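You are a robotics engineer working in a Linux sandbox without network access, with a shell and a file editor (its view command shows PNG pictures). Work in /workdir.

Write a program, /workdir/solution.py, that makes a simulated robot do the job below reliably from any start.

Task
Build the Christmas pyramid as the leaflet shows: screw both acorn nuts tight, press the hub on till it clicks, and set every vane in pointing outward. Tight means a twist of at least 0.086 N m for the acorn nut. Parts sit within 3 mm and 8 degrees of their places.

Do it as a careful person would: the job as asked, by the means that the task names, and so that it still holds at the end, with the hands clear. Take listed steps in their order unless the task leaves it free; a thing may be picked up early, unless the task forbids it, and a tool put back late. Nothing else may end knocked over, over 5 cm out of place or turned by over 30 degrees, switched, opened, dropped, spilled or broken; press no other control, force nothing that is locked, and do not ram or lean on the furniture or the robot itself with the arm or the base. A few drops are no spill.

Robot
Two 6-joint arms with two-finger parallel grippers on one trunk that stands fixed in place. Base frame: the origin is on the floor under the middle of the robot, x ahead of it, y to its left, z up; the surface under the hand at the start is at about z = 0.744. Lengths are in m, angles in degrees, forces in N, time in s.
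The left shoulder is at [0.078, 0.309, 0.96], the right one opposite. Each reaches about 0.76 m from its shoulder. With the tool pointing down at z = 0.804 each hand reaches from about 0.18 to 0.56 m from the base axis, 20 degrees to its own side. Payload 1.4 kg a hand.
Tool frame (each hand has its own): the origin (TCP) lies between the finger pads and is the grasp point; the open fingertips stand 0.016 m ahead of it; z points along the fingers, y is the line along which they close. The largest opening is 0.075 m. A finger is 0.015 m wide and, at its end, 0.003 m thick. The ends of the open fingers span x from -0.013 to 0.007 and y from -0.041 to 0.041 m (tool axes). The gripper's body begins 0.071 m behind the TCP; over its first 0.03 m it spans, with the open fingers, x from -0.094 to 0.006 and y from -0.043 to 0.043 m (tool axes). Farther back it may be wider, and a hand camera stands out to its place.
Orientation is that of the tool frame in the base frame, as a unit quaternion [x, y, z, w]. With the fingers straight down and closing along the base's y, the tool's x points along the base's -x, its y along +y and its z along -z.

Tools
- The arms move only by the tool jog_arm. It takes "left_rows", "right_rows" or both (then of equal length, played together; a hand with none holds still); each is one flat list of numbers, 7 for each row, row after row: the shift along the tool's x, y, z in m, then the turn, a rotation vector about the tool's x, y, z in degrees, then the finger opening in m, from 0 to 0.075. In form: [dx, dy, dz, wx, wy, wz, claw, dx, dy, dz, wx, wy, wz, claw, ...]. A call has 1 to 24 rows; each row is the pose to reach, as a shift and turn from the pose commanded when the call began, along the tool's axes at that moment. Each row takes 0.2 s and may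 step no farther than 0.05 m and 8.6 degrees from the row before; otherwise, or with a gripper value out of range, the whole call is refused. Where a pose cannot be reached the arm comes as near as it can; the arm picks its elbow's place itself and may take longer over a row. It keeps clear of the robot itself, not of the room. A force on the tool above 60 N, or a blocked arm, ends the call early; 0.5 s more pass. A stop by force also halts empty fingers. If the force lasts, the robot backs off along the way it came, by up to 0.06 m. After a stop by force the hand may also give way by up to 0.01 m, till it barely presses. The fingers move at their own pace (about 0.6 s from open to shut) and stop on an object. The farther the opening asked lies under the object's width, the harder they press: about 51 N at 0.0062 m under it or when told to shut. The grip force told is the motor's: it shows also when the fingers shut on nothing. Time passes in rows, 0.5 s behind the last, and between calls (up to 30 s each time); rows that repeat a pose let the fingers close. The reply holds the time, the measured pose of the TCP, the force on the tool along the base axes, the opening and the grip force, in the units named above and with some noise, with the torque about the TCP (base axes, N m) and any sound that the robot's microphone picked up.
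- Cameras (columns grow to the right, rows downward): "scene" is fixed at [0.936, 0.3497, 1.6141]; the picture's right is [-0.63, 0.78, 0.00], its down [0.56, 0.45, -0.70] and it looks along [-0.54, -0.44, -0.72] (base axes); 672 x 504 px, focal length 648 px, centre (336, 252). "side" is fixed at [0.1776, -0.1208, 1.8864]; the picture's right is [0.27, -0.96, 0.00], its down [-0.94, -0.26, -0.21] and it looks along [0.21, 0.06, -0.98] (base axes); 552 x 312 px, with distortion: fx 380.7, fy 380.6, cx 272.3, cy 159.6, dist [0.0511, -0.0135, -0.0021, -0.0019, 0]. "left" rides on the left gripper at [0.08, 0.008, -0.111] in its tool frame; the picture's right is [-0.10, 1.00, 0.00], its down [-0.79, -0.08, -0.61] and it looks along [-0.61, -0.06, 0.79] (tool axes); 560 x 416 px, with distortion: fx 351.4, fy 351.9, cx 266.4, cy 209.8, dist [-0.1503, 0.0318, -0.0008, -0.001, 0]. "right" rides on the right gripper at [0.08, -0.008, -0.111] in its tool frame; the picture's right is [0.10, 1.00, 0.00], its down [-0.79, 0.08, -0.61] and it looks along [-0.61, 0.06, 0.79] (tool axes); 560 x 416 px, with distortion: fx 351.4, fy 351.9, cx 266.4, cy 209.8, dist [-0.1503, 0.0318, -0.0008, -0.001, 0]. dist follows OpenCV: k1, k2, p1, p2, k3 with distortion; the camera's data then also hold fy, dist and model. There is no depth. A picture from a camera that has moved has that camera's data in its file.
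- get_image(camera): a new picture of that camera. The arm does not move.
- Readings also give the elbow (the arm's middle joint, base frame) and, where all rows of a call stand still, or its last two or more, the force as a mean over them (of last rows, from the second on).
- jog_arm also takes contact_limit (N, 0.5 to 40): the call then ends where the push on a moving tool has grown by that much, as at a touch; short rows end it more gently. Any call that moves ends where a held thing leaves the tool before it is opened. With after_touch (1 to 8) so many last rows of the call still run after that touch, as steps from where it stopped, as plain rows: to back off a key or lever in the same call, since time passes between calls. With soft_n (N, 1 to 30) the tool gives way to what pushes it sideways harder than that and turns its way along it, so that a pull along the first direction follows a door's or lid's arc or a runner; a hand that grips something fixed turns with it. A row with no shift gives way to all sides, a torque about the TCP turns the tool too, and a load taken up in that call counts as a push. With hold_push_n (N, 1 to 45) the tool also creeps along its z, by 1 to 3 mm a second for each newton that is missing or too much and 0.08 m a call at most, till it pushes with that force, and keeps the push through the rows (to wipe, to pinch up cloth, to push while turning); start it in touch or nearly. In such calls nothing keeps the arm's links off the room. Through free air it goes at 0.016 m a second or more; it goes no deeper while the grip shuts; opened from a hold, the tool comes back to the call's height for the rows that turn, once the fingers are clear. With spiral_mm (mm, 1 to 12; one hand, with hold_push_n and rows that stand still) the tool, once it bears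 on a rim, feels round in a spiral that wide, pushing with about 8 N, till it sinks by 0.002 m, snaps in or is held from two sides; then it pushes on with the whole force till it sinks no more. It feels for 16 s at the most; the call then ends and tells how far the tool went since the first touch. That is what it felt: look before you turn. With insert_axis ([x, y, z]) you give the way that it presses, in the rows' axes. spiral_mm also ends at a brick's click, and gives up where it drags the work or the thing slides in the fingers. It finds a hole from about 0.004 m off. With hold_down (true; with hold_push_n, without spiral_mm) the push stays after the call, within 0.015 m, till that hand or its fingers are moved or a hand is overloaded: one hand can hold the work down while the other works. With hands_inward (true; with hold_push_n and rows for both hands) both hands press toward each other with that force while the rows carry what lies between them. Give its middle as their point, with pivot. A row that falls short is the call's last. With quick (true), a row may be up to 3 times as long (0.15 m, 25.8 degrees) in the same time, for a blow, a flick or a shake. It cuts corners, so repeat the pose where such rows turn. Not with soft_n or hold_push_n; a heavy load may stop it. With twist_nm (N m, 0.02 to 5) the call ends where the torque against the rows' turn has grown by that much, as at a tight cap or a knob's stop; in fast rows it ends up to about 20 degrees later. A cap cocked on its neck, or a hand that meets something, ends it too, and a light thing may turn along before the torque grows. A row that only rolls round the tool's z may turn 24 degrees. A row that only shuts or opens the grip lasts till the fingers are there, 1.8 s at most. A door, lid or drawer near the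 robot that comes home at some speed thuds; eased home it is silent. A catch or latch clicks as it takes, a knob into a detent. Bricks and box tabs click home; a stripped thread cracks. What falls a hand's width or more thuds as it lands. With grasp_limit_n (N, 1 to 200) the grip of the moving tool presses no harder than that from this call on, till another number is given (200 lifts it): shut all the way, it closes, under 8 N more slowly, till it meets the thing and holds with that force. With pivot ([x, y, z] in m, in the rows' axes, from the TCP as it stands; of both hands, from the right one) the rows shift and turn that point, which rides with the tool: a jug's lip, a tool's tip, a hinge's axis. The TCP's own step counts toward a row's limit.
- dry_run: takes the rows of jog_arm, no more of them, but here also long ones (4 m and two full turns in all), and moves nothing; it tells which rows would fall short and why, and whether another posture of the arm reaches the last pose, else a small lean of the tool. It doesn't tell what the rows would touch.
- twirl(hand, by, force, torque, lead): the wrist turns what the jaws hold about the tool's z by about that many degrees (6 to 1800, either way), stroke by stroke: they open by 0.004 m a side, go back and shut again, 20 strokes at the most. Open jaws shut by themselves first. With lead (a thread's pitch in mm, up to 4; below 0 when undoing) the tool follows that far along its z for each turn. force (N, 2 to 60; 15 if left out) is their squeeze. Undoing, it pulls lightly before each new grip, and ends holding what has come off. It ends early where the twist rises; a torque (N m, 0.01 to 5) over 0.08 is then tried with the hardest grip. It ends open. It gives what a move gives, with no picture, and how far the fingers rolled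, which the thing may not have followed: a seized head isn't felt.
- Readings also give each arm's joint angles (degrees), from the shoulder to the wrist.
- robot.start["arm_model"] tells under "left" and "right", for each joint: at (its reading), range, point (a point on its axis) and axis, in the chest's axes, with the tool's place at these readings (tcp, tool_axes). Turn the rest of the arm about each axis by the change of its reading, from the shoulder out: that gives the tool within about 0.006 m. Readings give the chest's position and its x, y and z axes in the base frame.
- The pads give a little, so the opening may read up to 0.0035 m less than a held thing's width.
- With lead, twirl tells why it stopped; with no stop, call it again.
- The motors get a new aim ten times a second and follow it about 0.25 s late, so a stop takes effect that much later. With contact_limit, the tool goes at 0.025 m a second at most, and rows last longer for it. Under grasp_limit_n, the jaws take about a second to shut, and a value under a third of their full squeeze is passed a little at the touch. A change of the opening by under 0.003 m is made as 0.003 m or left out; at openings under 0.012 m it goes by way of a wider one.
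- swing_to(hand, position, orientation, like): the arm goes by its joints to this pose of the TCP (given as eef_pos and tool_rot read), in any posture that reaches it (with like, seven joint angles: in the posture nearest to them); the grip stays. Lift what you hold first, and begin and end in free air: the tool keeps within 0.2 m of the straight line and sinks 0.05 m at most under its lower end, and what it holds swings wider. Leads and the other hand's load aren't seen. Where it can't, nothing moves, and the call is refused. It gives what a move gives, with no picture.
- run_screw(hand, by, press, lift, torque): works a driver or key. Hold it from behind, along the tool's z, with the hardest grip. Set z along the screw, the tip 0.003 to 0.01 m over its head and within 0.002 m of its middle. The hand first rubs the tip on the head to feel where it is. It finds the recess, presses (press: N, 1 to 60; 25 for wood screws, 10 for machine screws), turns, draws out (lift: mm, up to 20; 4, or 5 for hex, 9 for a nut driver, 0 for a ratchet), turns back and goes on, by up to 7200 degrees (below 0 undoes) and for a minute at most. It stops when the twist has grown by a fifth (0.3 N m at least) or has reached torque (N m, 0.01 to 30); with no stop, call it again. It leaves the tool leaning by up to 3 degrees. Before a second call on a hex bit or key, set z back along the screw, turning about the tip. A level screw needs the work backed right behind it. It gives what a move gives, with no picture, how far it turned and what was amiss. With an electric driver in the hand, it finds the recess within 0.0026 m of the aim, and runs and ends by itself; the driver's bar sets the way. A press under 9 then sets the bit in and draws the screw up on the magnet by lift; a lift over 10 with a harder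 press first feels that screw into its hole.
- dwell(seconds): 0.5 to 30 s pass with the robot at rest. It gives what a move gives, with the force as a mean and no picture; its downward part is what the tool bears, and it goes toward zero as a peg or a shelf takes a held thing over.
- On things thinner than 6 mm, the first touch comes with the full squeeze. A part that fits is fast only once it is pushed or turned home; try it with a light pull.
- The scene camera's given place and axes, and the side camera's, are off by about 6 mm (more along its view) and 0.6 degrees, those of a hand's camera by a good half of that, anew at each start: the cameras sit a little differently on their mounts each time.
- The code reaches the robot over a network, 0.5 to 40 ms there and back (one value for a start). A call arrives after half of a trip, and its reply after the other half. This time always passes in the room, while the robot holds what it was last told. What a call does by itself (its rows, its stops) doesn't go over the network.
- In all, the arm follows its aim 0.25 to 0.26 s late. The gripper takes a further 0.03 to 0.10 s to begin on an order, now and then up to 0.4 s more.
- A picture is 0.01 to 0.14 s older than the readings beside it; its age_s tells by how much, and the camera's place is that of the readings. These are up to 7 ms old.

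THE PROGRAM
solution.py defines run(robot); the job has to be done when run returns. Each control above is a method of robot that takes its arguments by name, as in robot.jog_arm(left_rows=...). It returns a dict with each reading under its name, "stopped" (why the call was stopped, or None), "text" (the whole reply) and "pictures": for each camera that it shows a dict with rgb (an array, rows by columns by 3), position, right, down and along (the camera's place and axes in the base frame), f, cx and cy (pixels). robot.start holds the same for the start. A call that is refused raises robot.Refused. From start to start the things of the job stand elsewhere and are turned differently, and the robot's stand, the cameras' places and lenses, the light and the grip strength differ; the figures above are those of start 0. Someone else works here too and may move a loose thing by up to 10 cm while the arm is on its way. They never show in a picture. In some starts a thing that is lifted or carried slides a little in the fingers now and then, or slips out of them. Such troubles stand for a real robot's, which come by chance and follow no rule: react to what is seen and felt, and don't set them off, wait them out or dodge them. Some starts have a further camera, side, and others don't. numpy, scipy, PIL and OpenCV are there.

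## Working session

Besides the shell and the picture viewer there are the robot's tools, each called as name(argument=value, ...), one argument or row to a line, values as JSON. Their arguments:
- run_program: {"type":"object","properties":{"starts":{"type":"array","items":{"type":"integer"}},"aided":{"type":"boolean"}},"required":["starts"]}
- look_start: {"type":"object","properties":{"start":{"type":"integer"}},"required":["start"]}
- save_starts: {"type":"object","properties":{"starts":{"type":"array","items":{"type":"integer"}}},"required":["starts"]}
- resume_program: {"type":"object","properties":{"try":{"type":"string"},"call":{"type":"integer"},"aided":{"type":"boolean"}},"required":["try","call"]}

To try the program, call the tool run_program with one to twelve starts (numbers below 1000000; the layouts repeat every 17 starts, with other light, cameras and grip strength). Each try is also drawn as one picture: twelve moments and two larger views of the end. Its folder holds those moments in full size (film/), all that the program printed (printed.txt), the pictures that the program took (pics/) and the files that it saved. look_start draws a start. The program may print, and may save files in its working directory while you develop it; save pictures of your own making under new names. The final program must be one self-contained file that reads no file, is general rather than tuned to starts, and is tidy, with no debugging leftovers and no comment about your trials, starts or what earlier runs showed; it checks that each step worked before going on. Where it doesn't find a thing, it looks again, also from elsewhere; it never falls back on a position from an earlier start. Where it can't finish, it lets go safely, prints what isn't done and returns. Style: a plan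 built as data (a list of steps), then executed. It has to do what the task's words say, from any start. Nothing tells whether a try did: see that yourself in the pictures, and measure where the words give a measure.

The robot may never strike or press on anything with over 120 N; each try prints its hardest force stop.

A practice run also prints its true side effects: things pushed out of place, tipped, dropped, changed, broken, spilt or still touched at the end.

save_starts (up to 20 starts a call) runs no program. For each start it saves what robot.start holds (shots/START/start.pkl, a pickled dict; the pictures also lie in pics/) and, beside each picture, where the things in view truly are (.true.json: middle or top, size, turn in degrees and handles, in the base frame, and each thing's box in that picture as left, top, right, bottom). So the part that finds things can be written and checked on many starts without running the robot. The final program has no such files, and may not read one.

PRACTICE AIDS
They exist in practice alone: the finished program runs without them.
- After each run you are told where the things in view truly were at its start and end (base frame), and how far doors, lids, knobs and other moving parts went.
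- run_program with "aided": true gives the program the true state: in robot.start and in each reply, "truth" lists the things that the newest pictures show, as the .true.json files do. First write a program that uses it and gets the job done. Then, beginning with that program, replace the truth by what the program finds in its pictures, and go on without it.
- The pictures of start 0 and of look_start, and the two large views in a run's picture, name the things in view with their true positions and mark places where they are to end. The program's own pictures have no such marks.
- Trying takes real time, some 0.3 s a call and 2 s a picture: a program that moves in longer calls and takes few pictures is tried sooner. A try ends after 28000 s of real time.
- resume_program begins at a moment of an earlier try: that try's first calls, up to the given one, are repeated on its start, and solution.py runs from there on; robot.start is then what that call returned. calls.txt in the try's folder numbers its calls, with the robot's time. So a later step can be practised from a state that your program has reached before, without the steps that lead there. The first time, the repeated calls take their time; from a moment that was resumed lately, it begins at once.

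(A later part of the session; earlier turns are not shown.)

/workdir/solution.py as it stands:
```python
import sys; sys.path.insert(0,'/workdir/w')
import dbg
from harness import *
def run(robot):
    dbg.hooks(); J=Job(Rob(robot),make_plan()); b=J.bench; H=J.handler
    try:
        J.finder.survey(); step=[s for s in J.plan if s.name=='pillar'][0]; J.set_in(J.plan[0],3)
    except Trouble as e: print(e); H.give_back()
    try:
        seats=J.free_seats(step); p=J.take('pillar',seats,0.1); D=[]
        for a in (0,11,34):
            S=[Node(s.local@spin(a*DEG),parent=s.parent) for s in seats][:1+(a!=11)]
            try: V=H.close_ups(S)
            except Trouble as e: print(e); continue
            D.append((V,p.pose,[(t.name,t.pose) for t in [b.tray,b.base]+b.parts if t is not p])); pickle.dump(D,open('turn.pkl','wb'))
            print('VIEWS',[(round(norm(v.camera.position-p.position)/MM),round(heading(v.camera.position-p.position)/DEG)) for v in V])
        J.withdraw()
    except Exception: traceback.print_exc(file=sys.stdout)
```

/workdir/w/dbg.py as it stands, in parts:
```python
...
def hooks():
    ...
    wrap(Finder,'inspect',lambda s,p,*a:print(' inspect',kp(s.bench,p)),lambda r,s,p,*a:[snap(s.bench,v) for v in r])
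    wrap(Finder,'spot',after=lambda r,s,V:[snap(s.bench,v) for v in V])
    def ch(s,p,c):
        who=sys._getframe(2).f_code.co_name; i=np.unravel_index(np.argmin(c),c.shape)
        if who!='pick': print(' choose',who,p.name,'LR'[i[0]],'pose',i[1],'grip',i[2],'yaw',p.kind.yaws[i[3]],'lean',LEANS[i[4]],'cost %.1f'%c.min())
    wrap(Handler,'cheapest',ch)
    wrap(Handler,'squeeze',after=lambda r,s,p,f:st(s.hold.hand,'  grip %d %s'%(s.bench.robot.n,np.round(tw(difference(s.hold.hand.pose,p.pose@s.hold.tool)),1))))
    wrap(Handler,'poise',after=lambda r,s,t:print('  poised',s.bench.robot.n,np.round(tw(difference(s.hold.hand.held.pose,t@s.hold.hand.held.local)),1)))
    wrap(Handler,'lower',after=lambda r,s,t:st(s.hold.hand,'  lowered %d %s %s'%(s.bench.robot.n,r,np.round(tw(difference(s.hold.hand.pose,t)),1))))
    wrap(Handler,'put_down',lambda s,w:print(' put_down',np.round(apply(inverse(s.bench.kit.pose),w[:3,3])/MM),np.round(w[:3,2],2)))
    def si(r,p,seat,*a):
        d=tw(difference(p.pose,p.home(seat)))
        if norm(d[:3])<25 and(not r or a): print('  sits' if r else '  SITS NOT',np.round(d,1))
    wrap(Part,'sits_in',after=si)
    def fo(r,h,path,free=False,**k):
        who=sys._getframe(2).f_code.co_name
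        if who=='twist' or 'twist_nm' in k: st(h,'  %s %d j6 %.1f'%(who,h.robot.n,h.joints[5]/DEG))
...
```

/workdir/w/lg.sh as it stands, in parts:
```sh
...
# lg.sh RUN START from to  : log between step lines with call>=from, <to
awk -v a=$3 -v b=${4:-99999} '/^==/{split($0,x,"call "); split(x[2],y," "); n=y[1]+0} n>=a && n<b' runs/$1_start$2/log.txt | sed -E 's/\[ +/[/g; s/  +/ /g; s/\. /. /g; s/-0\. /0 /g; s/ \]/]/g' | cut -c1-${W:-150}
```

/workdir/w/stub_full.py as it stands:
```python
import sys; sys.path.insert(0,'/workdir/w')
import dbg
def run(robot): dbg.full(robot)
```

```bash
cd /workdir && sed -i "s/wrap(Handler,'lower',after=lambda r,s,t:/wrap(Handler,'lower',after=lambda r,s,t,*a:/" w/dbg.py && cp w/stub_full.py solution.py && for d in runs/0*_start*; do n=$(grep -h "slipped out" $d/log.txt 2>/dev/null | sed 's/.*: the //; s/ slipped.*//' | tr '\n' ','); [ -n "$n" ] && echo "$d $n"; done; cat src/70_plan.py
```

```text
runs/031_start35 beam,
runs/034_start47 tea light,
runs/038_start51 tea light,
runs/038_start56 tea light,pillar,pillar,
runs/038_start58 tea light,nut,
runs/038_start61 pillar,pillar,
runs/038_start63 tea light,


# ---------------------------------------------------------------------------
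# Planning: clear postures, and clear ways between them.
# ---------------------------------------------------------------------------

LEANS = np.unique(np.outer((-1, 1), np.r_[0:43:7, 46:63:4, 68:170:8]))


@functools.lru_cache(maxsize=None)
def holds_on(kind):
    """Tool poses in a part's frame by grip, yaw and lean, and their costs: infinite where the hand fouls the part."""
    turns = spin(np.radians(kind.yaws))[:, None] @ pose(rot(np.outer(-LEANS * DEG, Y)) @ DOWN)
    tools, costs = [], []
    for grip in kind.grips:
        tools.append(at(*grip.point) @ turns @ shift(-PAD))
        balls, clear = gripper_balls(grip.width * MM), True
        for solid in kind.shape.solids:
            gripped = solid.distance(np.array([grip.point]) * MM)[0] < 0
            chosen = balls[:len(PALM_BALLS)] if gripped else balls
            centres = apply(tools[-1], chosen[:, :3])
            gaps = solid.distance(centres.reshape(-1, 3)).reshape(centres.shape[:-1]) - chosen[:, 3]
            clear &= gaps.min(axis=-1) > 1.5 * MM
        costs.append(np.where(clear, grip.cost, np.inf))
    return np.array(tools), np.array(costs)


class Planner:
    MARGIN = 14 * MM

    def __init__(self, bench):
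        self.bench = bench

    def gaps_to(self, nodes, centres, radii):
        """How far balls are from these nodes, up to the margin."""
        points, radii = centres.reshape(-1, 3), np.broadcast_to(radii, centres.shape[:-1]).ravel()
        gaps = np.full(len(points), self.MARGIN)
        low, high = points.T - (radii + self.MARGIN), points.T + (radii + self.MARGIN)
        low, high = np.ascontiguousarray(low), np.ascontiguousarray(high)
        least, most = low.min(axis=1), high.max(axis=1)
        for node in nodes:
            where = node.pose
            corners = apply(where, node.shape.corners)
            start, end = corners.min(axis=0), corners.max(axis=0)
            if np.any(start > most) or np.any(end < least):
                continue
            near = np.flatnonzero(np.all((low < end[:, None]) & (high > start[:, None]), axis=0))
            for chosen in (near[radii[near] < 8 * MM], near[radii[near] >= 8 * MM]):
                if len(chosen):
                    distance = node.shape.distance(apply(inverse(where), points[chosen]), self.MARGIN + radii[chosen].max())
                    gaps[chosen] = np.minimum(gaps[chosen], distance - radii[chosen])
        return gaps.reshape(centres.shape[:-1])

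    def gaps(self, hand, joints, width, other_arm, skip=None, load=None):
        """Centres of the hand's balls in a stack of postures, and their gaps."""
        bench = self.bench
        centres, radii, own = hand.balls(joints, width)
        if load is not None:
            centres = np.concatenate([centres, apply(hand.tool_at(joints) @ load.local, load.dots)], axis=1)
            radii = np.r_[radii, np.full(len(load.dots), 1.5 * MM)]
        things = [node for node in bench.things + [bench.table] if not (node.rides_on(hand.tool) or node is skip)]
        gaps = self.gaps_to(things, centres, radii)
        some = (radii > 12 * MM) | (np.arange(len(radii)) % 6 == 0)
        gaps[:, some] = np.minimum(gaps[:, some], self.gaps_to(other_arm, centres[:, some], 1.5 * radii[some] + 0.03))
        gaps[:, :own.shape[1]] = np.minimum(gaps[:, :own.shape[1]], own)
        # The robot keeps off its shelf by its own readings, wherever the hand truly is.
        read = apply(hand.arm.forward(joints) @ inverse(hand.tool_at(joints)), centres[:, some])
        gaps[:, some] = np.minimum(gaps[:, some], self.gaps_to([Node(at(2, 0, 0), shape=TRUNK_SHAPE)], read, radii[some]))
        return centres, gaps

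    def costs(self, hand, tools, width, skip=None, least=0.0, other_arm=None):
        """How awkward tool poses are: near the arm's limits or near things. Infinite where they are not to be had."""
        costs, other_arm = np.full(len(tools), np.inf), other_arm or hand.partner.parked_nodes
        near = np.flatnonzero(hand.solve(tools, rounds=0)[1] > -8 * DEG) if len(tools) else ()
        for first in range(0, len(near), 200):
            joints, room = hand.solve(tools[near[first:first + 200]], rounds=2)
            reached = (room > 2.5 * DEG) & (joints[:, 2] < 160 * DEG)
            if reached.any():
                joints, room = joints[reached], room[reached]
                gaps = self.gaps(hand, joints, width, other_arm, skip)[1]
                tight, bulky = gaps.min(axis=1), gaps[:, :len(PALM_BALLS)].min(axis=1)
                cost = (2 * np.exp(-room / (6 * DEG)) + np.exp((joints[:, 2] / DEG - 150) / 10)
                        + 1.5 * np.exp(-np.abs(tight - least) / (2 * MM)) + 2 * np.exp(-np.maximum(bulky, 0) / (5 * MM)))
                costs[near[first:first + 200][reached]] = np.where(tight >= least, cost, np.inf)
        return costs

    def hold_costs(self, hand, part, wheres, rise, wanted=True):
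        """Costs by pose, grip, yaw and lean of coming in to the part, gripping it and lifting it by rise."""
        local, costs = holds_on(part.kind)
        tools = np.array(wheres)[:, None, None, None] @ local
        slant = np.abs(tools[..., 2, 1])
        costs = costs + 0.8 * angle_between(tools[..., :3, 2], -Z) ** 2 + 8 * slant ** 2
        costs[~((tools[..., 2, 2] < 0.1) & (slant < 0.42) & wanted)] = np.inf
        for k, grip in enumerate(part.kind.grips):
            for up, back, width in ((0, 0, grip.opening), (rise, 0, grip.width), (0, grip.back, grip.opening),
                                    (0, grip.back / 2, grip.opening), (0, 0, grip.width)):
                alive = costs[:, k] < np.inf
                stage = shift(up * Z) @ tools[:, k][alive] @ at(0, 0, -back)
                costs[:, k][alive] += self.costs(hand, stage, width * MM, part) / 2
        return costs

    def stations(self, hand, joints):
        """Postures above the given one, some drawn in toward the arm's foot or pushed away from it."""
        tool = hand.tool_at(joints)
        inward = unit((hand.arm.foot - tool[:3, 3]) * [1, 1, 0])
        offsets = [up * Z + back * inward for up in (0.0, 0.025, 0.06, 0.11, 0.17, 0.25) for back in (-0.05, 0, 0.05, 0.13)]
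        found, room = hand.solve(shift(np.array(offsets)) @ tool)
        return found[room > 3 * DEG]

    def route(self, hand, goal):
        """Corners of a short way in joint space that keeps the margin, save near its two ends."""
        ends, other = np.array([hand.joints, goal]), hand.partner
        width, other_arm = max(hand.width, hand.opening), other.nodes(other.joints)
        end_centres, end_gaps = self.gaps(hand, ends, width, other_arm, load=hand.held)

        def spare(postures):
            centres, gaps = self.gaps(hand, postures, width, other_arm, load=hand.held)
            ways = [norm(centres - end) for end in end_centres]
            needs = [gap.min() / 2 + gap / 2 - 2 * MM + 0.12 * way for gap, way in zip(end_gaps, ways)]
            lows = [end[:, 2].min() - 8 * MM + 0.5 * way for end, way in zip(end_centres, ways)]
            over = centres[..., 2] - np.minimum(np.minimum(*lows), self.bench.kit.position[2] + 60 * MM)
            return np.minimum(gaps - np.minimum(np.minimum(*needs), self.MARGIN - MM), over).min(axis=1)

        def snag(a, b):
            postures = np.linspace(a, b, int(norm((b - a) * hand.LEVERS) / 0.009) + 4)
            for sample in (postures[2::5], postures):
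                spares = spare(sample)
                if spares.min() < 0:
                    return sample[np.argmin(spares)]
            return None

        if snag(*ends) is None:
            return ends
        nodes = np.vstack([self.stations(hand, joints) for joints in (ends[0], ends[1], ends.mean(axis=0))])
        for _ in range(3):
            nodes = np.vstack([ends, nodes[spare(nodes) >= 0]]) if len(nodes) else ends
            way = self.shortest(nodes * hand.LEVERS, lambda a, b: snag(nodes[a], nodes[b]), hand.LEVERS)
            if way:
                return nodes[way]
            scatter = nodes[RANDOM.integers(len(nodes), size=150)] + RANDOM.normal(size=(150, 6)) * 0.05 / hand.LEVERS
            nodes = np.vstack([nodes[2:], np.clip(scatter, *(hand.arm.limits + [8 * DEG, -16 * DEG]).T)])
        return None

    @staticmethod
    def shortest(points, snag, scale):
        """The shortest way from point 0 to point 1. Legs are checked only once a way would use them."""
        legs = points - points[:, None]
        squares = norm(legs) ** 2 + 1e-9
        lengths, checked = norm(legs) + 0.03, set()
        for _ in range(90):
            distances, before = dijkstra(lengths, indices=0, return_predecessors=True)
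            if distances[1] == np.inf:
                break
            way = [1]
            while way[0] != 0:
                way.insert(0, before[way[0]])
            for a, b in set(zip(way, way[1:])) - checked:
                found = snag(a, b)
                if found is not None:
                    offsets = found * scale - points[:, None]
                    share = np.clip(np.sum(offsets * legs, axis=2) / squares, 0, 1)
                    lengths += 0.1 * np.exp(-(norm(offsets - share[..., None] * legs) / 0.04) ** 2)
                    lengths[a, b] = lengths[b, a] = np.inf
                    break
                checked.add((a, b))
            else:
                return way
        return None

    def travel(self, hand, tool):
        """Takes the hand through free air to a pose."""
        goal, room = hand.solve(tool)
        if room < DEG:
            raise Trouble(f"out of reach for the {hand.side} hand")
        hand.anchor()
        corners, path = self.route(hand, goal), []
        if corners is None:
            hand.glide(shift(0.05 * Z) @ hand.pose, step=8 * MM)
            corners = self.route(hand, goal)
        if corners is None:
            raise Trouble(f"no clear way for the {hand.side} hand")
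        for a, b in zip(corners, corners[1:]):
            count = int(max(norm((b - a) * hand.LEVERS) / 0.024, norm(b - a) / (5 * DEG))) + 2
            path += [a + (b - a) * np.sin(np.pi / 2 * (k + 1) / count) ** 2 for k in range(count)]
        if not hand.follow(path + [goal], free=True) and norm((goal - hand.joints) * hand.LEVERS) > 0.02:
            raise Trouble(f"the {hand.side} hand was stopped on its way")

    @staticmethod
    def eyes(hand, target, distance):
        """Camera poses round a target, and for each its share of the distance, its steepness and its swing."""
        options = np.array(list(itertools.product((1, 1.25, 1.6), range(15, 91, 10), range(-100, 101, 20))), float)
        pitch, yaw = options[:, 1] * DEG, heading(target - hand.arm.foot) + options[:, 2] * DEG
        along = np.c_[np.cos(pitch) * np.cos(yaw), np.cos(pitch) * np.sin(yaw), -np.sin(pitch)]
        right = np.c_[-np.sin(yaw), np.cos(yaw), 0 * yaw]
        axes = np.stack([right, np.cross(along, right), along], axis=-1)
        return pose(axes @ rot(-8 * DEG * X), target - along * distance * options[:, :1]), options.T

    def handiest(self, hand, eyes, misses, other_arm=None):
        """The tool pose for the best of these camera poses, and its cost."""
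        tools = eyes @ inverse(hand.eye)
        for chosen in np.array_split(np.argsort(misses), 5):
            costs = misses[chosen] + self.costs(hand, tools[chosen], OPEN, None, self.MARGIN - MM, other_arm)
            if costs.min() < np.inf:
                return tools[chosen[np.argmin(costs)]], costs.min()
        return None, np.inf

    def viewpoint(self, hand, target, distance, steep, swing):
        """Where a hand sees the target, about this steeply and this far round from its arm's side."""
        eyes, (shares, steeps, swings) = self.eyes(hand, target, distance)
        misses = 4 * (shares - 1) + ((steeps - steep) / 20) ** 2 + ((swings - swing) / 30) ** 2
        return self.handiest(hand, eyes, misses)

    def vantage(self, worker, tools):
        """Where the other hand sees a held part across the worker's own line of sight, clear of these tool poses."""
        helper, part = worker.partner, worker.held
        target = (part.position + part.middle) / 2 - 10 * MM * Z
        eyes, (shares, steeps, _) = self.eyes(helper, target, 0.24 + 0.5 * part.shape.radius)
        places = eyes[:, :3, 3]
        probes = apply(part.pose, np.vstack([part.dots[::len(part.dots) // 6 + 1], np.outer((0, -5, -10), Z) * MM]))
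        blockers = worker.nodes(worker.joints) + [thing for thing in self.bench.things if thing is not part]
        hidden = np.zeros((len(probes), len(places)), bool)
        for node, (k, probe) in itertools.product(blockers, enumerate(probes)):
            hidden[k] |= node.shape.blocks(*(apply(inverse(node.pose), p) for p in (probe, places)), 0)
        along = unit(target - places) @ unit(target - worker.camera.position)
        misses = 3 * (shares - 1) + ((steeps - 28) / 20) ** 2 + 6 * along ** 4 + 6 * hidden.mean(axis=0)
        other_arm = [node for joints in (worker.joints, *worker.solve(tools)[0]) for node in worker.nodes(joints)]
        return self.handiest(helper, eyes, misses, other_arm)[0]

    def park(self, hand):
        if norm(difference(hand.pose, hand.berth) * np.repeat([1, 0.1], 3)) > 0.04:
            self.travel(hand, hand.berth)

    def go(self, hand, tool):
        """Gets the other arm out of the way, then travels."""
        self.park(hand.partner)
        self.travel(hand, tool)
```

```bash
cd /workdir && for s in 51 56 58 61 63; do echo "## $s"; grep -n -B6 "slipped out" runs/038_start$s/log.txt | sed -E 's/ +/ /g' | cut -c1-170; done
```

```text
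## 51
109- look 133 r q 0.75 [ 0.6 -0.7 -0.1 -0. -0.1 0.2] base [0. 0. 0.] 
110- pick tea light q 0.69 139 [ 0.4 0.6 -0.8 -0. -2.8 2.9]
111- !! 134 jog_arm ["right hand out of reach, approached as far as the arm can: row 10 (row 10: the arm would meet the robot's body; short by 0.004 m and 0.0 degrees)"]
112- !! 135 jog_arm ["right hand out of reach, approached as far as the arm can: row 1 (row 1: the arm would meet the robot's body; short by 0.006 m and 0.0 degrees)"]
113- grip 136 [ 2.4 -2. 9.3 -0.3 -0.6 -0.1] w 35.4 g 9.6 F [ 1.1 -0.8 4.2] T [0.01 0.02 0. ]
114- !! 137 jog_arm ['stopped in row 4 (right hand): the held thing left the tool; the commanded pose is now the measured one']
115:set in tea light: the tea light slipped out of the fingers
## 56
121-== set in tea light attempt 0 call 142 t 367 wall 570 cpu 50
122- choose take tea light R pose 0 grip 0 yaw 285 lean 0 cost 1.1
123- look 147 r q 0.82 [ 0.9 0.7 -0.7 -0. -0.1 0.1] base [ 0.2 -0.7 -0. ] 
124- pick tea light q 0.73 134 [-0.2 -0.7 -0.5 -0.2 -0.2 0.1]
125- grip 150 [-0.3 -0.2 0.8 0. 0.2 -0. ] w 36.8 g 10.2 F [ 0.6 -0.9 -0.4] T [0.02 0. 0.01]
126- !! 153 jog_arm ['stopped in row 12 (right hand): the held thing left the tool; the commanded pose is now the measured one']
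127:set in tea light: the tea light slipped out of the fingers
--
472-== set in pillar attempt 3 call 717 t 1611 wall 3214 cpu 123
473- choose take pillar L pose 0 grip 0 yaw 135 lean 21 cost 0.9
474- look 722 l q 0.80 [-0.6 -1. -0.6 -0. 0.1 -0.2] base [0. 0. 0.] 
475- pick pillar q 0.81 284 [-0.1 1. -0.2 0.6 0.2 0. ]
476- grip 725 [-0.1 0.6 0.8 0.1 -0. -0.2] w 19.4 g 26.8 F [-1.5 0.1 0.8] T [ 0.01 -0.02 0.02]
477- !! 727 jog_arm ['heard: thud', 'stopped in row 15 (left hand): the held thing left the tool; the commanded pose is now the measured one']
478:set in pillar: the pillar slipped out of the fingers
--
530- examine 0.76 pillar [ 52. 151. 11.] tilt 90
531- choose take pillar L pose 1 grip 0 yaw 45 lean 21 cost 0.9
532- look 807 l q 0.79 [-0.7 0.1 -0.5 -0.1 0.1 -0. ] base [0. 0. 0.] 
533- pick pillar q 0.78 284 [ 0.5 0.3 -0.1 0.1 -0.1 0. ]
534- grip 810 [0.6 0.7 1.5 0.2 0.1 0.2] w 19.6 g 27.0 F [1.2 0.5 0.8] T [ 0.01 0.01 -0.03]
535- !! 812 jog_arm ['stopped in row 1 (left hand): the held thing left the tool; the commanded pose is now the measured one']
536:set in pillar: the pillar slipped out of the fingers
## 58
285-== set in tea light attempt 0 call 322 t 708 wall 1218 cpu 99
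286- choose take tea light R pose 0 grip 0 yaw 75 lean 21 cost 1.8
287- look 326 r q 0.72 [-0.8 0.2 0.4 0.3 0.2 -0. ] base [0. 0. 0.] 
288- pick tea light q 0.69 132 [ 0.4 -0.3 -0. 0.8 -0.5 0.4]
289- grip 329 [ 0.2 0.2 -0.1 -0. -0.1 -0.1] w 37.0 g 8.2 F [-0.4 -0.4 0. ] T [0.02 0. 0.04]
290- !! 332 jog_arm ['stopped in row 9 (right hand): the held thing left the tool; the commanded pose is now the measured one']
291:set in tea light: the tea light slipped out of the fingers
--
545-== set in nut attempt 0 call 661 t 1503 wall 2282 cpu 180
546- choose take nut L pose 0 grip 0 yaw 270 lean 35 cost 2.0
547- look 666 l q 0.75 [-1.2 -1.1 -0.7 0.2 0.1 -0.1] base [-0. -0. 0.] 
548- pick nut q 0.78 72 [ 0.2 1. 0. 0.1 -0. -0. ]
549- grip 669 [ 1.4 -1. 0.4 -0.1 -0.1 0.2] w 21.8 g 19.5 F [-1.4 0.6 -0.1] T [ 0.01 0.01 -0.05]
550- !! 671 jog_arm ['stopped in row 10 (left hand): the held thing left the tool; the commanded pose is now the measured one']
551:set in nut: the nut slipped out of the fingers
## 61
194-== set in pillar attempt 0 call 237 t 534 wall 843 cpu 62
195- choose take pillar L pose 0 grip 0 yaw 45 lean 21 cost 1.1
196- look 241 l q 0.80 [ 0.2 -1.4 0.4 -0.1 -0.4 -0.1] base [0. 0. 0.] 
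197- pick pillar q 0.80 278 [ 0.4 0.4 -0. 0.1 -0.1 -0. ]
198- grip 244 [ 0.3 -1.5 0.9 0.1 0.1 0.1] w 19.6 g 26.8 F [-0.2 0.3 0.4] T [0.04 0.01 0. ]
199- !! 246 jog_arm ['heard: thud', 'stopped in row 8 (left hand): the held thing left the tool; the commanded pose is now the measured one']
200:set in pillar: the pillar slipped out of the fingers
--
244- choose stopover pillar L pose 43 grip 0 yaw 180 lean -92 cost 6.3
245- look 306 l q 0.77 [-0.8 -0.7 -1.3 0.2 -0. -0. ] base [ 0.1 -0.2 -0. ] 
246- pick pillar q 0.83 298 [ 0.3 0.8 -0.5 -0.6 -0.3 -0.1]
247- grip 309 [ 0.4 0.7 0.8 -0.1 -0.1 0.1] w 18.9 g 27.6 F [-0.8 -0.5 0.1] T [-0.04 -0.01 -0.02]
248- put_down [ 37. 505. -2.] [-0.87 0.5 0. ]
249- !! 311 jog_arm ['stopped in row 8 (left hand): the held thing left the tool; the commanded pose is now the measured one']
250:set in pillar: the pillar slipped out of the fingers
## 63
148-== set in tea light attempt 0 call 169 t 420 wall 658 cpu 65
149- choose take tea light L pose 0 grip 0 yaw 270 lean -21 cost 1.8
150- look 173 l q 0.82 [ 0. -0.8 -0.7 0.2 -0. -0.1] base [ 0.1 -0.1 -0. ] 
151- pick tea light q 0.87 81 [-0. 0.5 -0.2 0.1 0.1 0. ]
152- grip 176 [ 0.7 -0.5 0.5 0. 0. 0. ] w 37.0 g 7.3 F [-0.1 0.6 0.5] T [-0.03 -0.04 -0.04]
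153- !! 178 jog_arm ['stopped in row 7 (left hand): the held thing left the tool; the commanded pose is now the measured one']
154:set in tea light: the tea light slipped out of the fingers
```

```bash
cd /workdir && cat w/harness.py | head -70; cat src/50_parts.py
```

```text
"""dev harness: builds sol.py from src, wraps the robot, checkpoints"""
import glob,sys,os,pickle,time,json,types,traceback
sys.path.insert(0,'/workdir/w')
sol=types.ModuleType('sol'); sys.modules['sol']=sol
for _f in sorted(glob.glob('/workdir/src/*.py')): exec(compile(open(_f).read(),_f,'exec'),sol.__dict__)
from sol import *
from truth import truth
from mont import mont
np.set_printoptions(suppress=True,precision=2,linewidth=200)
_s=open('/workdir/w/dev.py').read(); exec(_s[_s.index('def draw'):])
def kitpose(T):
    g=lambda n:np.array([t['centre'] for t in T if n in t['name']])
    v=g('vane');p=g('pillar');b=g('beam'); u=p.mean(0)-v.mean(0); a=np.arctan2(u[1],u[0])-np.arctan2(0.59,0.112)
    R=rot(a*Z); return pose(R,np.vstack([v,p,b]).mean(0)-R@np.array([(-23.9*6+88*2-160)/9+1,(-260*6+660)/9,(25.7*6+73*2+13)/9])*MM)
REAL=[None]
class Rob:
    def __init__(s,r): REAL[0]=r; s.n=0
    def __getstate__(s): return dict(n=s.n)
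    def __setstate__(s,d): s.__dict__.update(d)
    def __getattr__(s,k):
        a=getattr(REAL[0],k)
        if k in('start','Refused'): return a
        def f(**kw):
            s.n+=1; r=a(**kw)
            odd=[l for l in r.get('text','').split('\n') if l and not l.startswith(('left_','right_','chest','t:','left joints allow','right joints allow'))]
            if odd and k!='get_image': print('  !!',s.n,k,odd)
            return r
        return f
def _vs(v): d=dict(v.__dict__); return dict(picture=dict(rgb=v.rgb.astype(np.uint8),f=v.focal[0],fy=v.focal[1],cx=v.centre[0]+.5,cy=v.centre[1]+.5,dist=v.lens),camera=v.camera,blockers=v.blockers,quality=d.get('quality',0))
def _vl(v,d): View.__init__(v,d['picture'],d['camera'],d['blockers']); v.quality=d['quality']
View.__getstate__=_vs; View.__setstate__=_vl
def ck(obj,n): pickle.dump(obj,open(f'ck_{n}.pkl','wb')); print('CHECKPOINT',n)
def hook_look():
    L=Bench.look
    def look(s,hand,*a,**k):
        b=hand.pose; b0=s.base.pose; v=L(s,hand,*a,**k); print('  look',s.robot.n,hand.side,'q %.2f'%v.quality,tw(difference(hand.pose,b)),'base',tw(difference(s.base.pose,b0))[[0,1,5]]); v.n=s.robot.n; return v
    Bench.look=look
    M=Bench.measure
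    def measure(s,part,views,*a,**k):
        b=part.local; f=M(s,part,views,*a,**k); print('  measure',part.name,'q %.2f'%f.quality,f.count,tw(difference(part.local,b))); snap(s,views[-1]); return f
    Bench.measure=measure
def snap(b,v,tag=''):
    n=getattr(v,'n',0); th=[b.tray,b.base]+b.parts
    cv2.imwrite(f'o{n:04d}{tag}.jpg',draw(v,th,s=1.5,gamma=.8),[1,90])
    pickle.dump((v,[(t.name,t.pose) for t in th]),open(f'v{n:04d}{tag}.pkl','wb'))
def seed(b,T,extra=()):
    K=b.kit.local=kitpose(T); c=spread(1,1)
    add=lambda n,w:b.parts.append(Part(n,w,c))
    add('beam',K@shift(np.array(BATTENS)*MM))
    for p in RACK_PEGS: add('vane',K@shift(np.array(p)*MM))
    for p in STAND_HOLES: add('pillar',K@shift(np.array(p)*MM))
    for t in T:
        for n in('tea light','angel','spruce','carousel'):
            if n in t['name']: add(n,pose(rot(Z*(t['yaw']+90)*DEG),[*t['centre'][:2],K[2,3]-.012*(t['foot_top_z'][0]<K[2,3]-.006)]))
    for n,p,y in extra: add(n,K@shift(np.array(p)*MM)@spin(y*DEG))
def st(h,tag=''): print(tag,'w %.1f'%(h.width/MM),'g',h.reply[h.side+'_grip_force'],'F',h.force,'T',h.torque)
class _Any:
    def __new__(c,*a): return object.__new__(c)
class _U(pickle.Unpickler):
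    def find_class(s,m,n): return _Any if n in('Kind','Grip','Hold','Robot') else super().find_class(m,n)
def fixarm(h):
    a=h.arm; wrist=apply(a.tool,a.wrist); outward=np.cross(a.axes[1],Z); bulge=a.shoulder+a.links[0]+a.links[1]*0.16*np.exp(76j*DEG)
    a.bones=[(0,a.foot),(1,a.points[1]),(2,a.points[2]),(2,a.foot+bulge.real*outward+bulge.imag*Z),(3,a.points[3]),(3,wrist),(3,wrist+0.072*a.axes[4]*np.sign(a.axes[4]@outward))]
    L=norm(np.diff(a.skeleton(h.joints),axis=0))/MM
    h.links=[Shape([Turned([(0.6*r,-r),(r,-0.4*r),(r,l+0.4*r),(0.6*r,l+r)])]) for r,l in zip(LINK_RADII,L)]
def restore(robot,f):
    REAL[0]=robot; o=_U(open('/workdir/runs/'+f,'rb')).load(); b=o[0] if isinstance(o,tuple) else o.bench
    for p in b.parts: q=Part(p.name,p.local); p.kind,p.shape,p.dots=q.kind,q.shape,q.dots; [setattr(p,k,v) for k,v in q.__dict__.items() if not hasattr(p,k)]
    if not isinstance(b.trunk.shape.drawn[0],Line): b.trunk.local=at(8 if 'start48' not in f else 0,0,4)
    b.trunk.shape=TRUNK_SHAPE; b.base.shape=base_shape(); b.tray.shape=tray_shape()


# ---------------------------------------------------------------------------
# The kit, in millimetres. Each part's origin is the middle of its lowest face
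# as it stands in the pyramid. The kit's own origin is under the base's pin,
# with x toward the leaflet.
# ---------------------------------------------------------------------------

TABLE_HEIGHT = 0.744
BOARD_X, BOARD_Y, BOARD_THICKNESS = (-179.6, 138.4), (-399.1, 399.1), 12
BASE_RADIUS, PLATE_TOP, BASE_TOP, WASHER_TOP, PIN_TOP = 108.9, 16.6, 18, 21, 41
CUPS = [(x * 65.4, y * 51.1) for x in (1, -1) for y in (-1, 1)]
CUP_DEPTH = 6
PILLAR_SPAN, TENON, SHOULDER, STUD_TOP = 74, 12, 124, 142
DISC_TOP, RECESS_SPAN, RECESS_DEPTH, SPINDLE_TOP = 9.2, 31, 6, 157
BEAM_SEAT, BEAM_TOP = BASE_TOP - TENON + SHOULDER, 10
NUT_SEAT, THREAD_LENGTH, THREAD_PITCH = SHOULDER + BEAM_TOP, 5.6, 1.0
HUB_TOP, HUB_BORE, SOCKET_SPAN, PEG = 15.5, 9.8, 18, 12
CLICK_TRAVEL = 1.5
RACK_PEGS = [(x, y, 10.1) for x in (-145, 5) for y in (-180, -260, -340)]
STAND_HOLES, STAND_TOP = [(89, 300, 2), (89, 360, 2)], 13.6
BEAM_REST = (-159, 0, 8)
BATTEN_ENDS = [(x, y, 8) for x in (-176, -142) for y in (-40, 40)]


def base_shape():
    pin = Turned([(8.8, BASE_TOP), (8.8, WASHER_TOP, 1), (2.3, WASHER_TOP), (2.3, PIN_TOP)])
    plate = Turned([(111, 0), (111.3, 9.1), (109.4, 14.3), (108.1, PLATE_TOP)])
    rims = [Rim((x, y, PLATE_TOP), 19.55) for x, y in CUPS] + [Rim((0, side * PILLAR_SPAN, PLATE_TOP), 5.3, 0) for side in (-1, 1)]
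    return Shape([pin, plate], rims)


def tray_shape():
    bars = [box((x + a, x + b), (-354.5, -165.5), (0, 21.4)) for x in (-145, 5) for a, b in ((-14.1, 14.5), (38.8, 46.6))]
    battens = [box((-176, -142), (y - 4, y + 4), (0, 7.5)) for y in (-40, 40)]
    return Shape([box(BOARD_X, BOARD_Y, (-BOARD_THICKNESS, 0)), box((73.8, 105.2), (284.3, 375.7), (0, STAND_TOP))] + bars,
                 hidden=battens)


def carousel_shape():
    disc = Turned([(46.1, 0), (46.1, DISC_TOP, 1)])
    column = Turned([(8, DISC_TOP), (6.45, 12.5), (6.45, 54), (7.3, 56.5), (4.5, 60), (2.4, 60), (2.4, SPINDLE_TOP)])
    return Shape([disc, column], [Rim((side * RECESS_SPAN, 0, DISC_TOP), 9.3) for side in (-1, 1)])


def spruce_shape():
    tiers = [(13.3, 9, 1), (7, 20.3), (11.35, 20.3, 1), (5.8, 31.5), (9, 31.5, 1), (0.3, 48.8)]
    return Shape([Turned([(8.95, 0), (8.95, 9)]), Turned(tiers)])


def angel_shape():
    head = [(6.9 * np.cos(a * DEG), 41.3 + 6.9 * np.sin(a * DEG)) for a in (-60, -25, 10, 40, 70, 90)]
    return Shape([Turned([(8.95, 0), (8.95, 9.2)]), Turned([(12.6, 9.2, 1), (5.8, 34.4)]),
                  Turned(head)])


def light_shape():
    return Shape([Turned([(18.9, 0), (18.9, 15.9, 1)])])


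def pillar_shape():
    turned = [(10.5, TENON), (10.5, 16), (7.8, 20), (9.8, 24, 1), (9.8, 27.5, 1), (7.8, 32), (8.9, 52), (8.1, 104.3),
              (9.9, 108.3, 1), (9.9, 112, 1), (7.8, 116), (10.5, 120), (10.5, SHOULDER, 1)]
    return Shape([box((-5, 5), (-5, 5), (0, TENON)), Turned(turned),
                  Turned([(2.7, SHOULDER), (2.7, STUD_TOP - 1), (1.7, STUD_TOP)])])


def beam_shape():
    ends = [(12.25 * np.sin(a), side * (PILLAR_SPAN + 12.25 * np.cos(a)), z)
            for a in np.linspace(-np.pi / 2, np.pi / 2, 7) for side in (-1, 1) for z in (0, BEAM_TOP)]
    holes = [Rim((0, y, BEAM_TOP), radius) for y, radius in ((-PILLAR_SPAN, 3.7), (0, 3.2), (PILLAR_SPAN, 3.7))]
    return Shape([Convex(ends)], holes)


def nut_shape():
    body = Turned([(10.8, 0, 1), (11.7, 10.1), (10.1, 14.2), (5.8, 17.5), (1, 19.1)])
    return Shape([body], [Rim((0, 0, 0), 3.65, up=-1)])


def hub_shape():
    sockets = [Rim((SOCKET_SPAN * np.cos(a), SOCKET_SPAN * np.sin(a), 15.1), 3.3, a) for a in np.arange(6) * np.pi / 3]
    return Shape([Turned([(27, 0), (27, 15.1, 1)])], sockets)


def vane_shape():
    outline = [(34.5, 7.15), (84.05, 20.95), (94.05, 14), (97, 0.5)]
    blade = np.array([(x, side * y, z) for x, y in outline for side in (-1, 1) for z in (-0.7, 0.7)])
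    return Shape([box((-3, 3), (-3, 3), (0, PEG)), box((-3.7, 47.8), (-3.45, 3.45), (PEG, 24.4)),
                  Convex(blade @ rot(27.3 * DEG * X).T + [0, 0, 20.5], crease=100)])
```

```bash
cd /workdir && cat w/ov.py w/crop.py; sed -n '478,560p' runs/038_start56/log.txt | sed -E 's/ +/ /g' | grep -v "^ look" | cut -c1-110; ls runs/038_start56/film
```

```text
import sys,glob,cv2,numpy as np
d=sorted(glob.glob('/workdir/runs/%03d_start%s'%(int(sys.argv[1].split('.')[0]),sys.argv[1].split('.')[1] if '.' in sys.argv[1] else '*')))[0]
cols=int(sys.argv[2]); W=int(sys.argv[3]); ims=[]
for n in sys.argv[4:]:
    n,*c=n.split(':')
    for f in sorted(glob.glob(d+'/o%04d*.jpg'%int(n))):
        im=cv2.imread(f)
        if c: x,y,r=map(int,c); im=im[max(y-r*3//4,0):y+r*3//4,max(x-r,0):x+r]
        im=cv2.resize(im,(W,W*3//4),interpolation=cv2.INTER_AREA if im.shape[1]>W else cv2.INTER_CUBIC); cv2.putText(im,f[len(d)+2:-4],(4,16),0,.55,(0,255,255),2); ims.append(im)
while len(ims)%cols: ims.append(ims[0]*0)
cv2.imwrite('/workdir/w/a.png',np.vstack([np.hstack(ims[k:k+cols]) for k in range(0,len(ims),cols)]))
"""crop.py cols size RUN.START:N:name[:k] ...   zoomed crops round a part with the current model"""
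from harness import *
def load(run,n):
    r,s=run.split('.'); v,th=pickle.load(open('/workdir/runs/%03d_start%s/v%04d.pkl'%(int(r),s,int(n)),'rb'))
    nodes=[Node(p,shape=tray_shape() if m=='tray' else base_shape(),name=m) if m in('tray','base') else Node(p,shape=KINDS[m].shape,name=m) for m,p in th]
    return v,nodes
def crop(v,node,nodes,size=300,r=None,tag='',dots=True):
    c=v.pixels(node.middle[None])[0][0]; r=r or 1.25*node.shape.radius*v.focal[0]/norm(node.middle-v.camera.position); s=size/(2*r)
    im=cv2.warpAffine((255*(v.rgb/255)**.8)[...,::-1].astype(np.float32),np.array([[s,0,size/2-s*c[0]],[0,s,size/2-s*c[1]]]),(size,size),flags=cv2.INTER_CUBIC).clip(0,255).astype(np.uint8).copy()
    o=Outline(v,node,nodes)
    if len(o.points) and dots:
        for p,q in zip(o.projected()[0],o.support()): cv2.circle(im,tuple(np.round((p-c)*s+size/2).astype(int)),1,(0,255,0) if q>.4 else (255,255,0),-1)
    cv2.putText(im,tag,(3,13),0,.45,(0,255,255),1); return im
def sheet(ims,cols):
    while len(ims)%cols: ims.append(ims[0]*0)
    cv2.imwrite('/workdir/w/a.png',np.vstack([np.hstack(ims[k:k+cols]) for k in range(0,len(ims),cols)]))
def nearest(v,nodes,name): return min([n for n in nodes if n.name==name],key=lambda n:norm(n.middle-apply(v.camera.pose,[0,0,.16])))
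if __name__=='__main__':
    ims=[]
    for a in sys.argv[4:]:
        run,ns=a.split(':')
        for n in ns.split(','):
            v,nodes=load(run,n); ims.append(crop(v,nearest(v,nodes,sys.argv[3].replace('_',' ')),nodes,int(sys.argv[2]),tag=run+':'+n))
    sheet(ims,int(sys.argv[1]))
set in pillar: the pillar slipped out of the fingers
== set in pillar attempt 4 call 730 t 1643 wall 3248 cpu 125
 inspect pillar [ 31. 128. 148.] tilt 1
 examine 0.51 pillar [ 6. 7. 21.] tilt 37
 examine 0.47 pillar [ -92. -246. 12.] tilt 92
 examine 0.51 pillar [ -93. -172. 12.] tilt 95
 examine 0.52 pillar [ 78. 353. 1.] tilt 0
 inspect pillar [ 6. 7. 21.] tilt 37
 inspect pillar [ -93. -172. 12.] tilt 95
 inspect pillar [ -92. -246. 12.] tilt 92
 examine 0.46 pillar [ -92. -249. 12.] tilt 93
 examine 0.44 pillar [-20. 27. 21.] tilt 37
 inspect pillar [ -92. -249. 12.] tilt 93
 inspect pillar [-20. 27. 21.] tilt 37
 examine 0.47 pillar [-155. 63. 1.] tilt 11
 examine 0.44 pillar [225. 216. 2.] tilt 94
 inspect pillar [-155. 63. 1.] tilt 11
 inspect pillar [225. 216. 2.] tilt 94
 examine 0.73 pillar [ 52. 151. 11.] tilt 90
 inspect pillar [ 52. 151. 11.] tilt 90
 examine 0.76 pillar [ 52. 151. 11.] tilt 90
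 choose take pillar L pose 1 grip 0 yaw 45 lean 21 cost 0.9
 pick pillar q 0.78 284 [ 0.5 0.3 -0.1 0.1 -0.1 0. ]
 grip 810 [0.6 0.7 1.5 0.2 0.1 0.2] w 19.6 g 27.0 F [1.2 0.5 0.8] T [ 0.01 0.01 -0.03]
 !! 812 jog_arm ['stopped in row 1 (left hand): the held thing left the tool; the commanded pose is now the me
set in pillar: the pillar slipped out of the fingers
== set in pillar attempt 5 call 815 t 1878 wall 3508 cpu 176
 inspect pillar [ 90. 360. 31.] tilt 0
 examine 0.43 pillar [86. 90. 27.] tilt 91
 examine 0.49 pillar [ 79. -268. 8.] tilt 91
 inspect pillar [ 79. -268. 8.] tilt 91
 inspect pillar [86. 90. 27.] tilt 91
 examine 0.47 pillar [-154. 64. 1.] tilt 10
 inspect pillar [-154. 64. 1.] tilt 10
00_0s.png
01_69s.png
02_109s.png
03_200s.png
04_324s.png
05_500s.png
06_689s.png
07_948s.png
08_1173s.png
09_1448s.png
10_1695s.png
11_2068s.png
```

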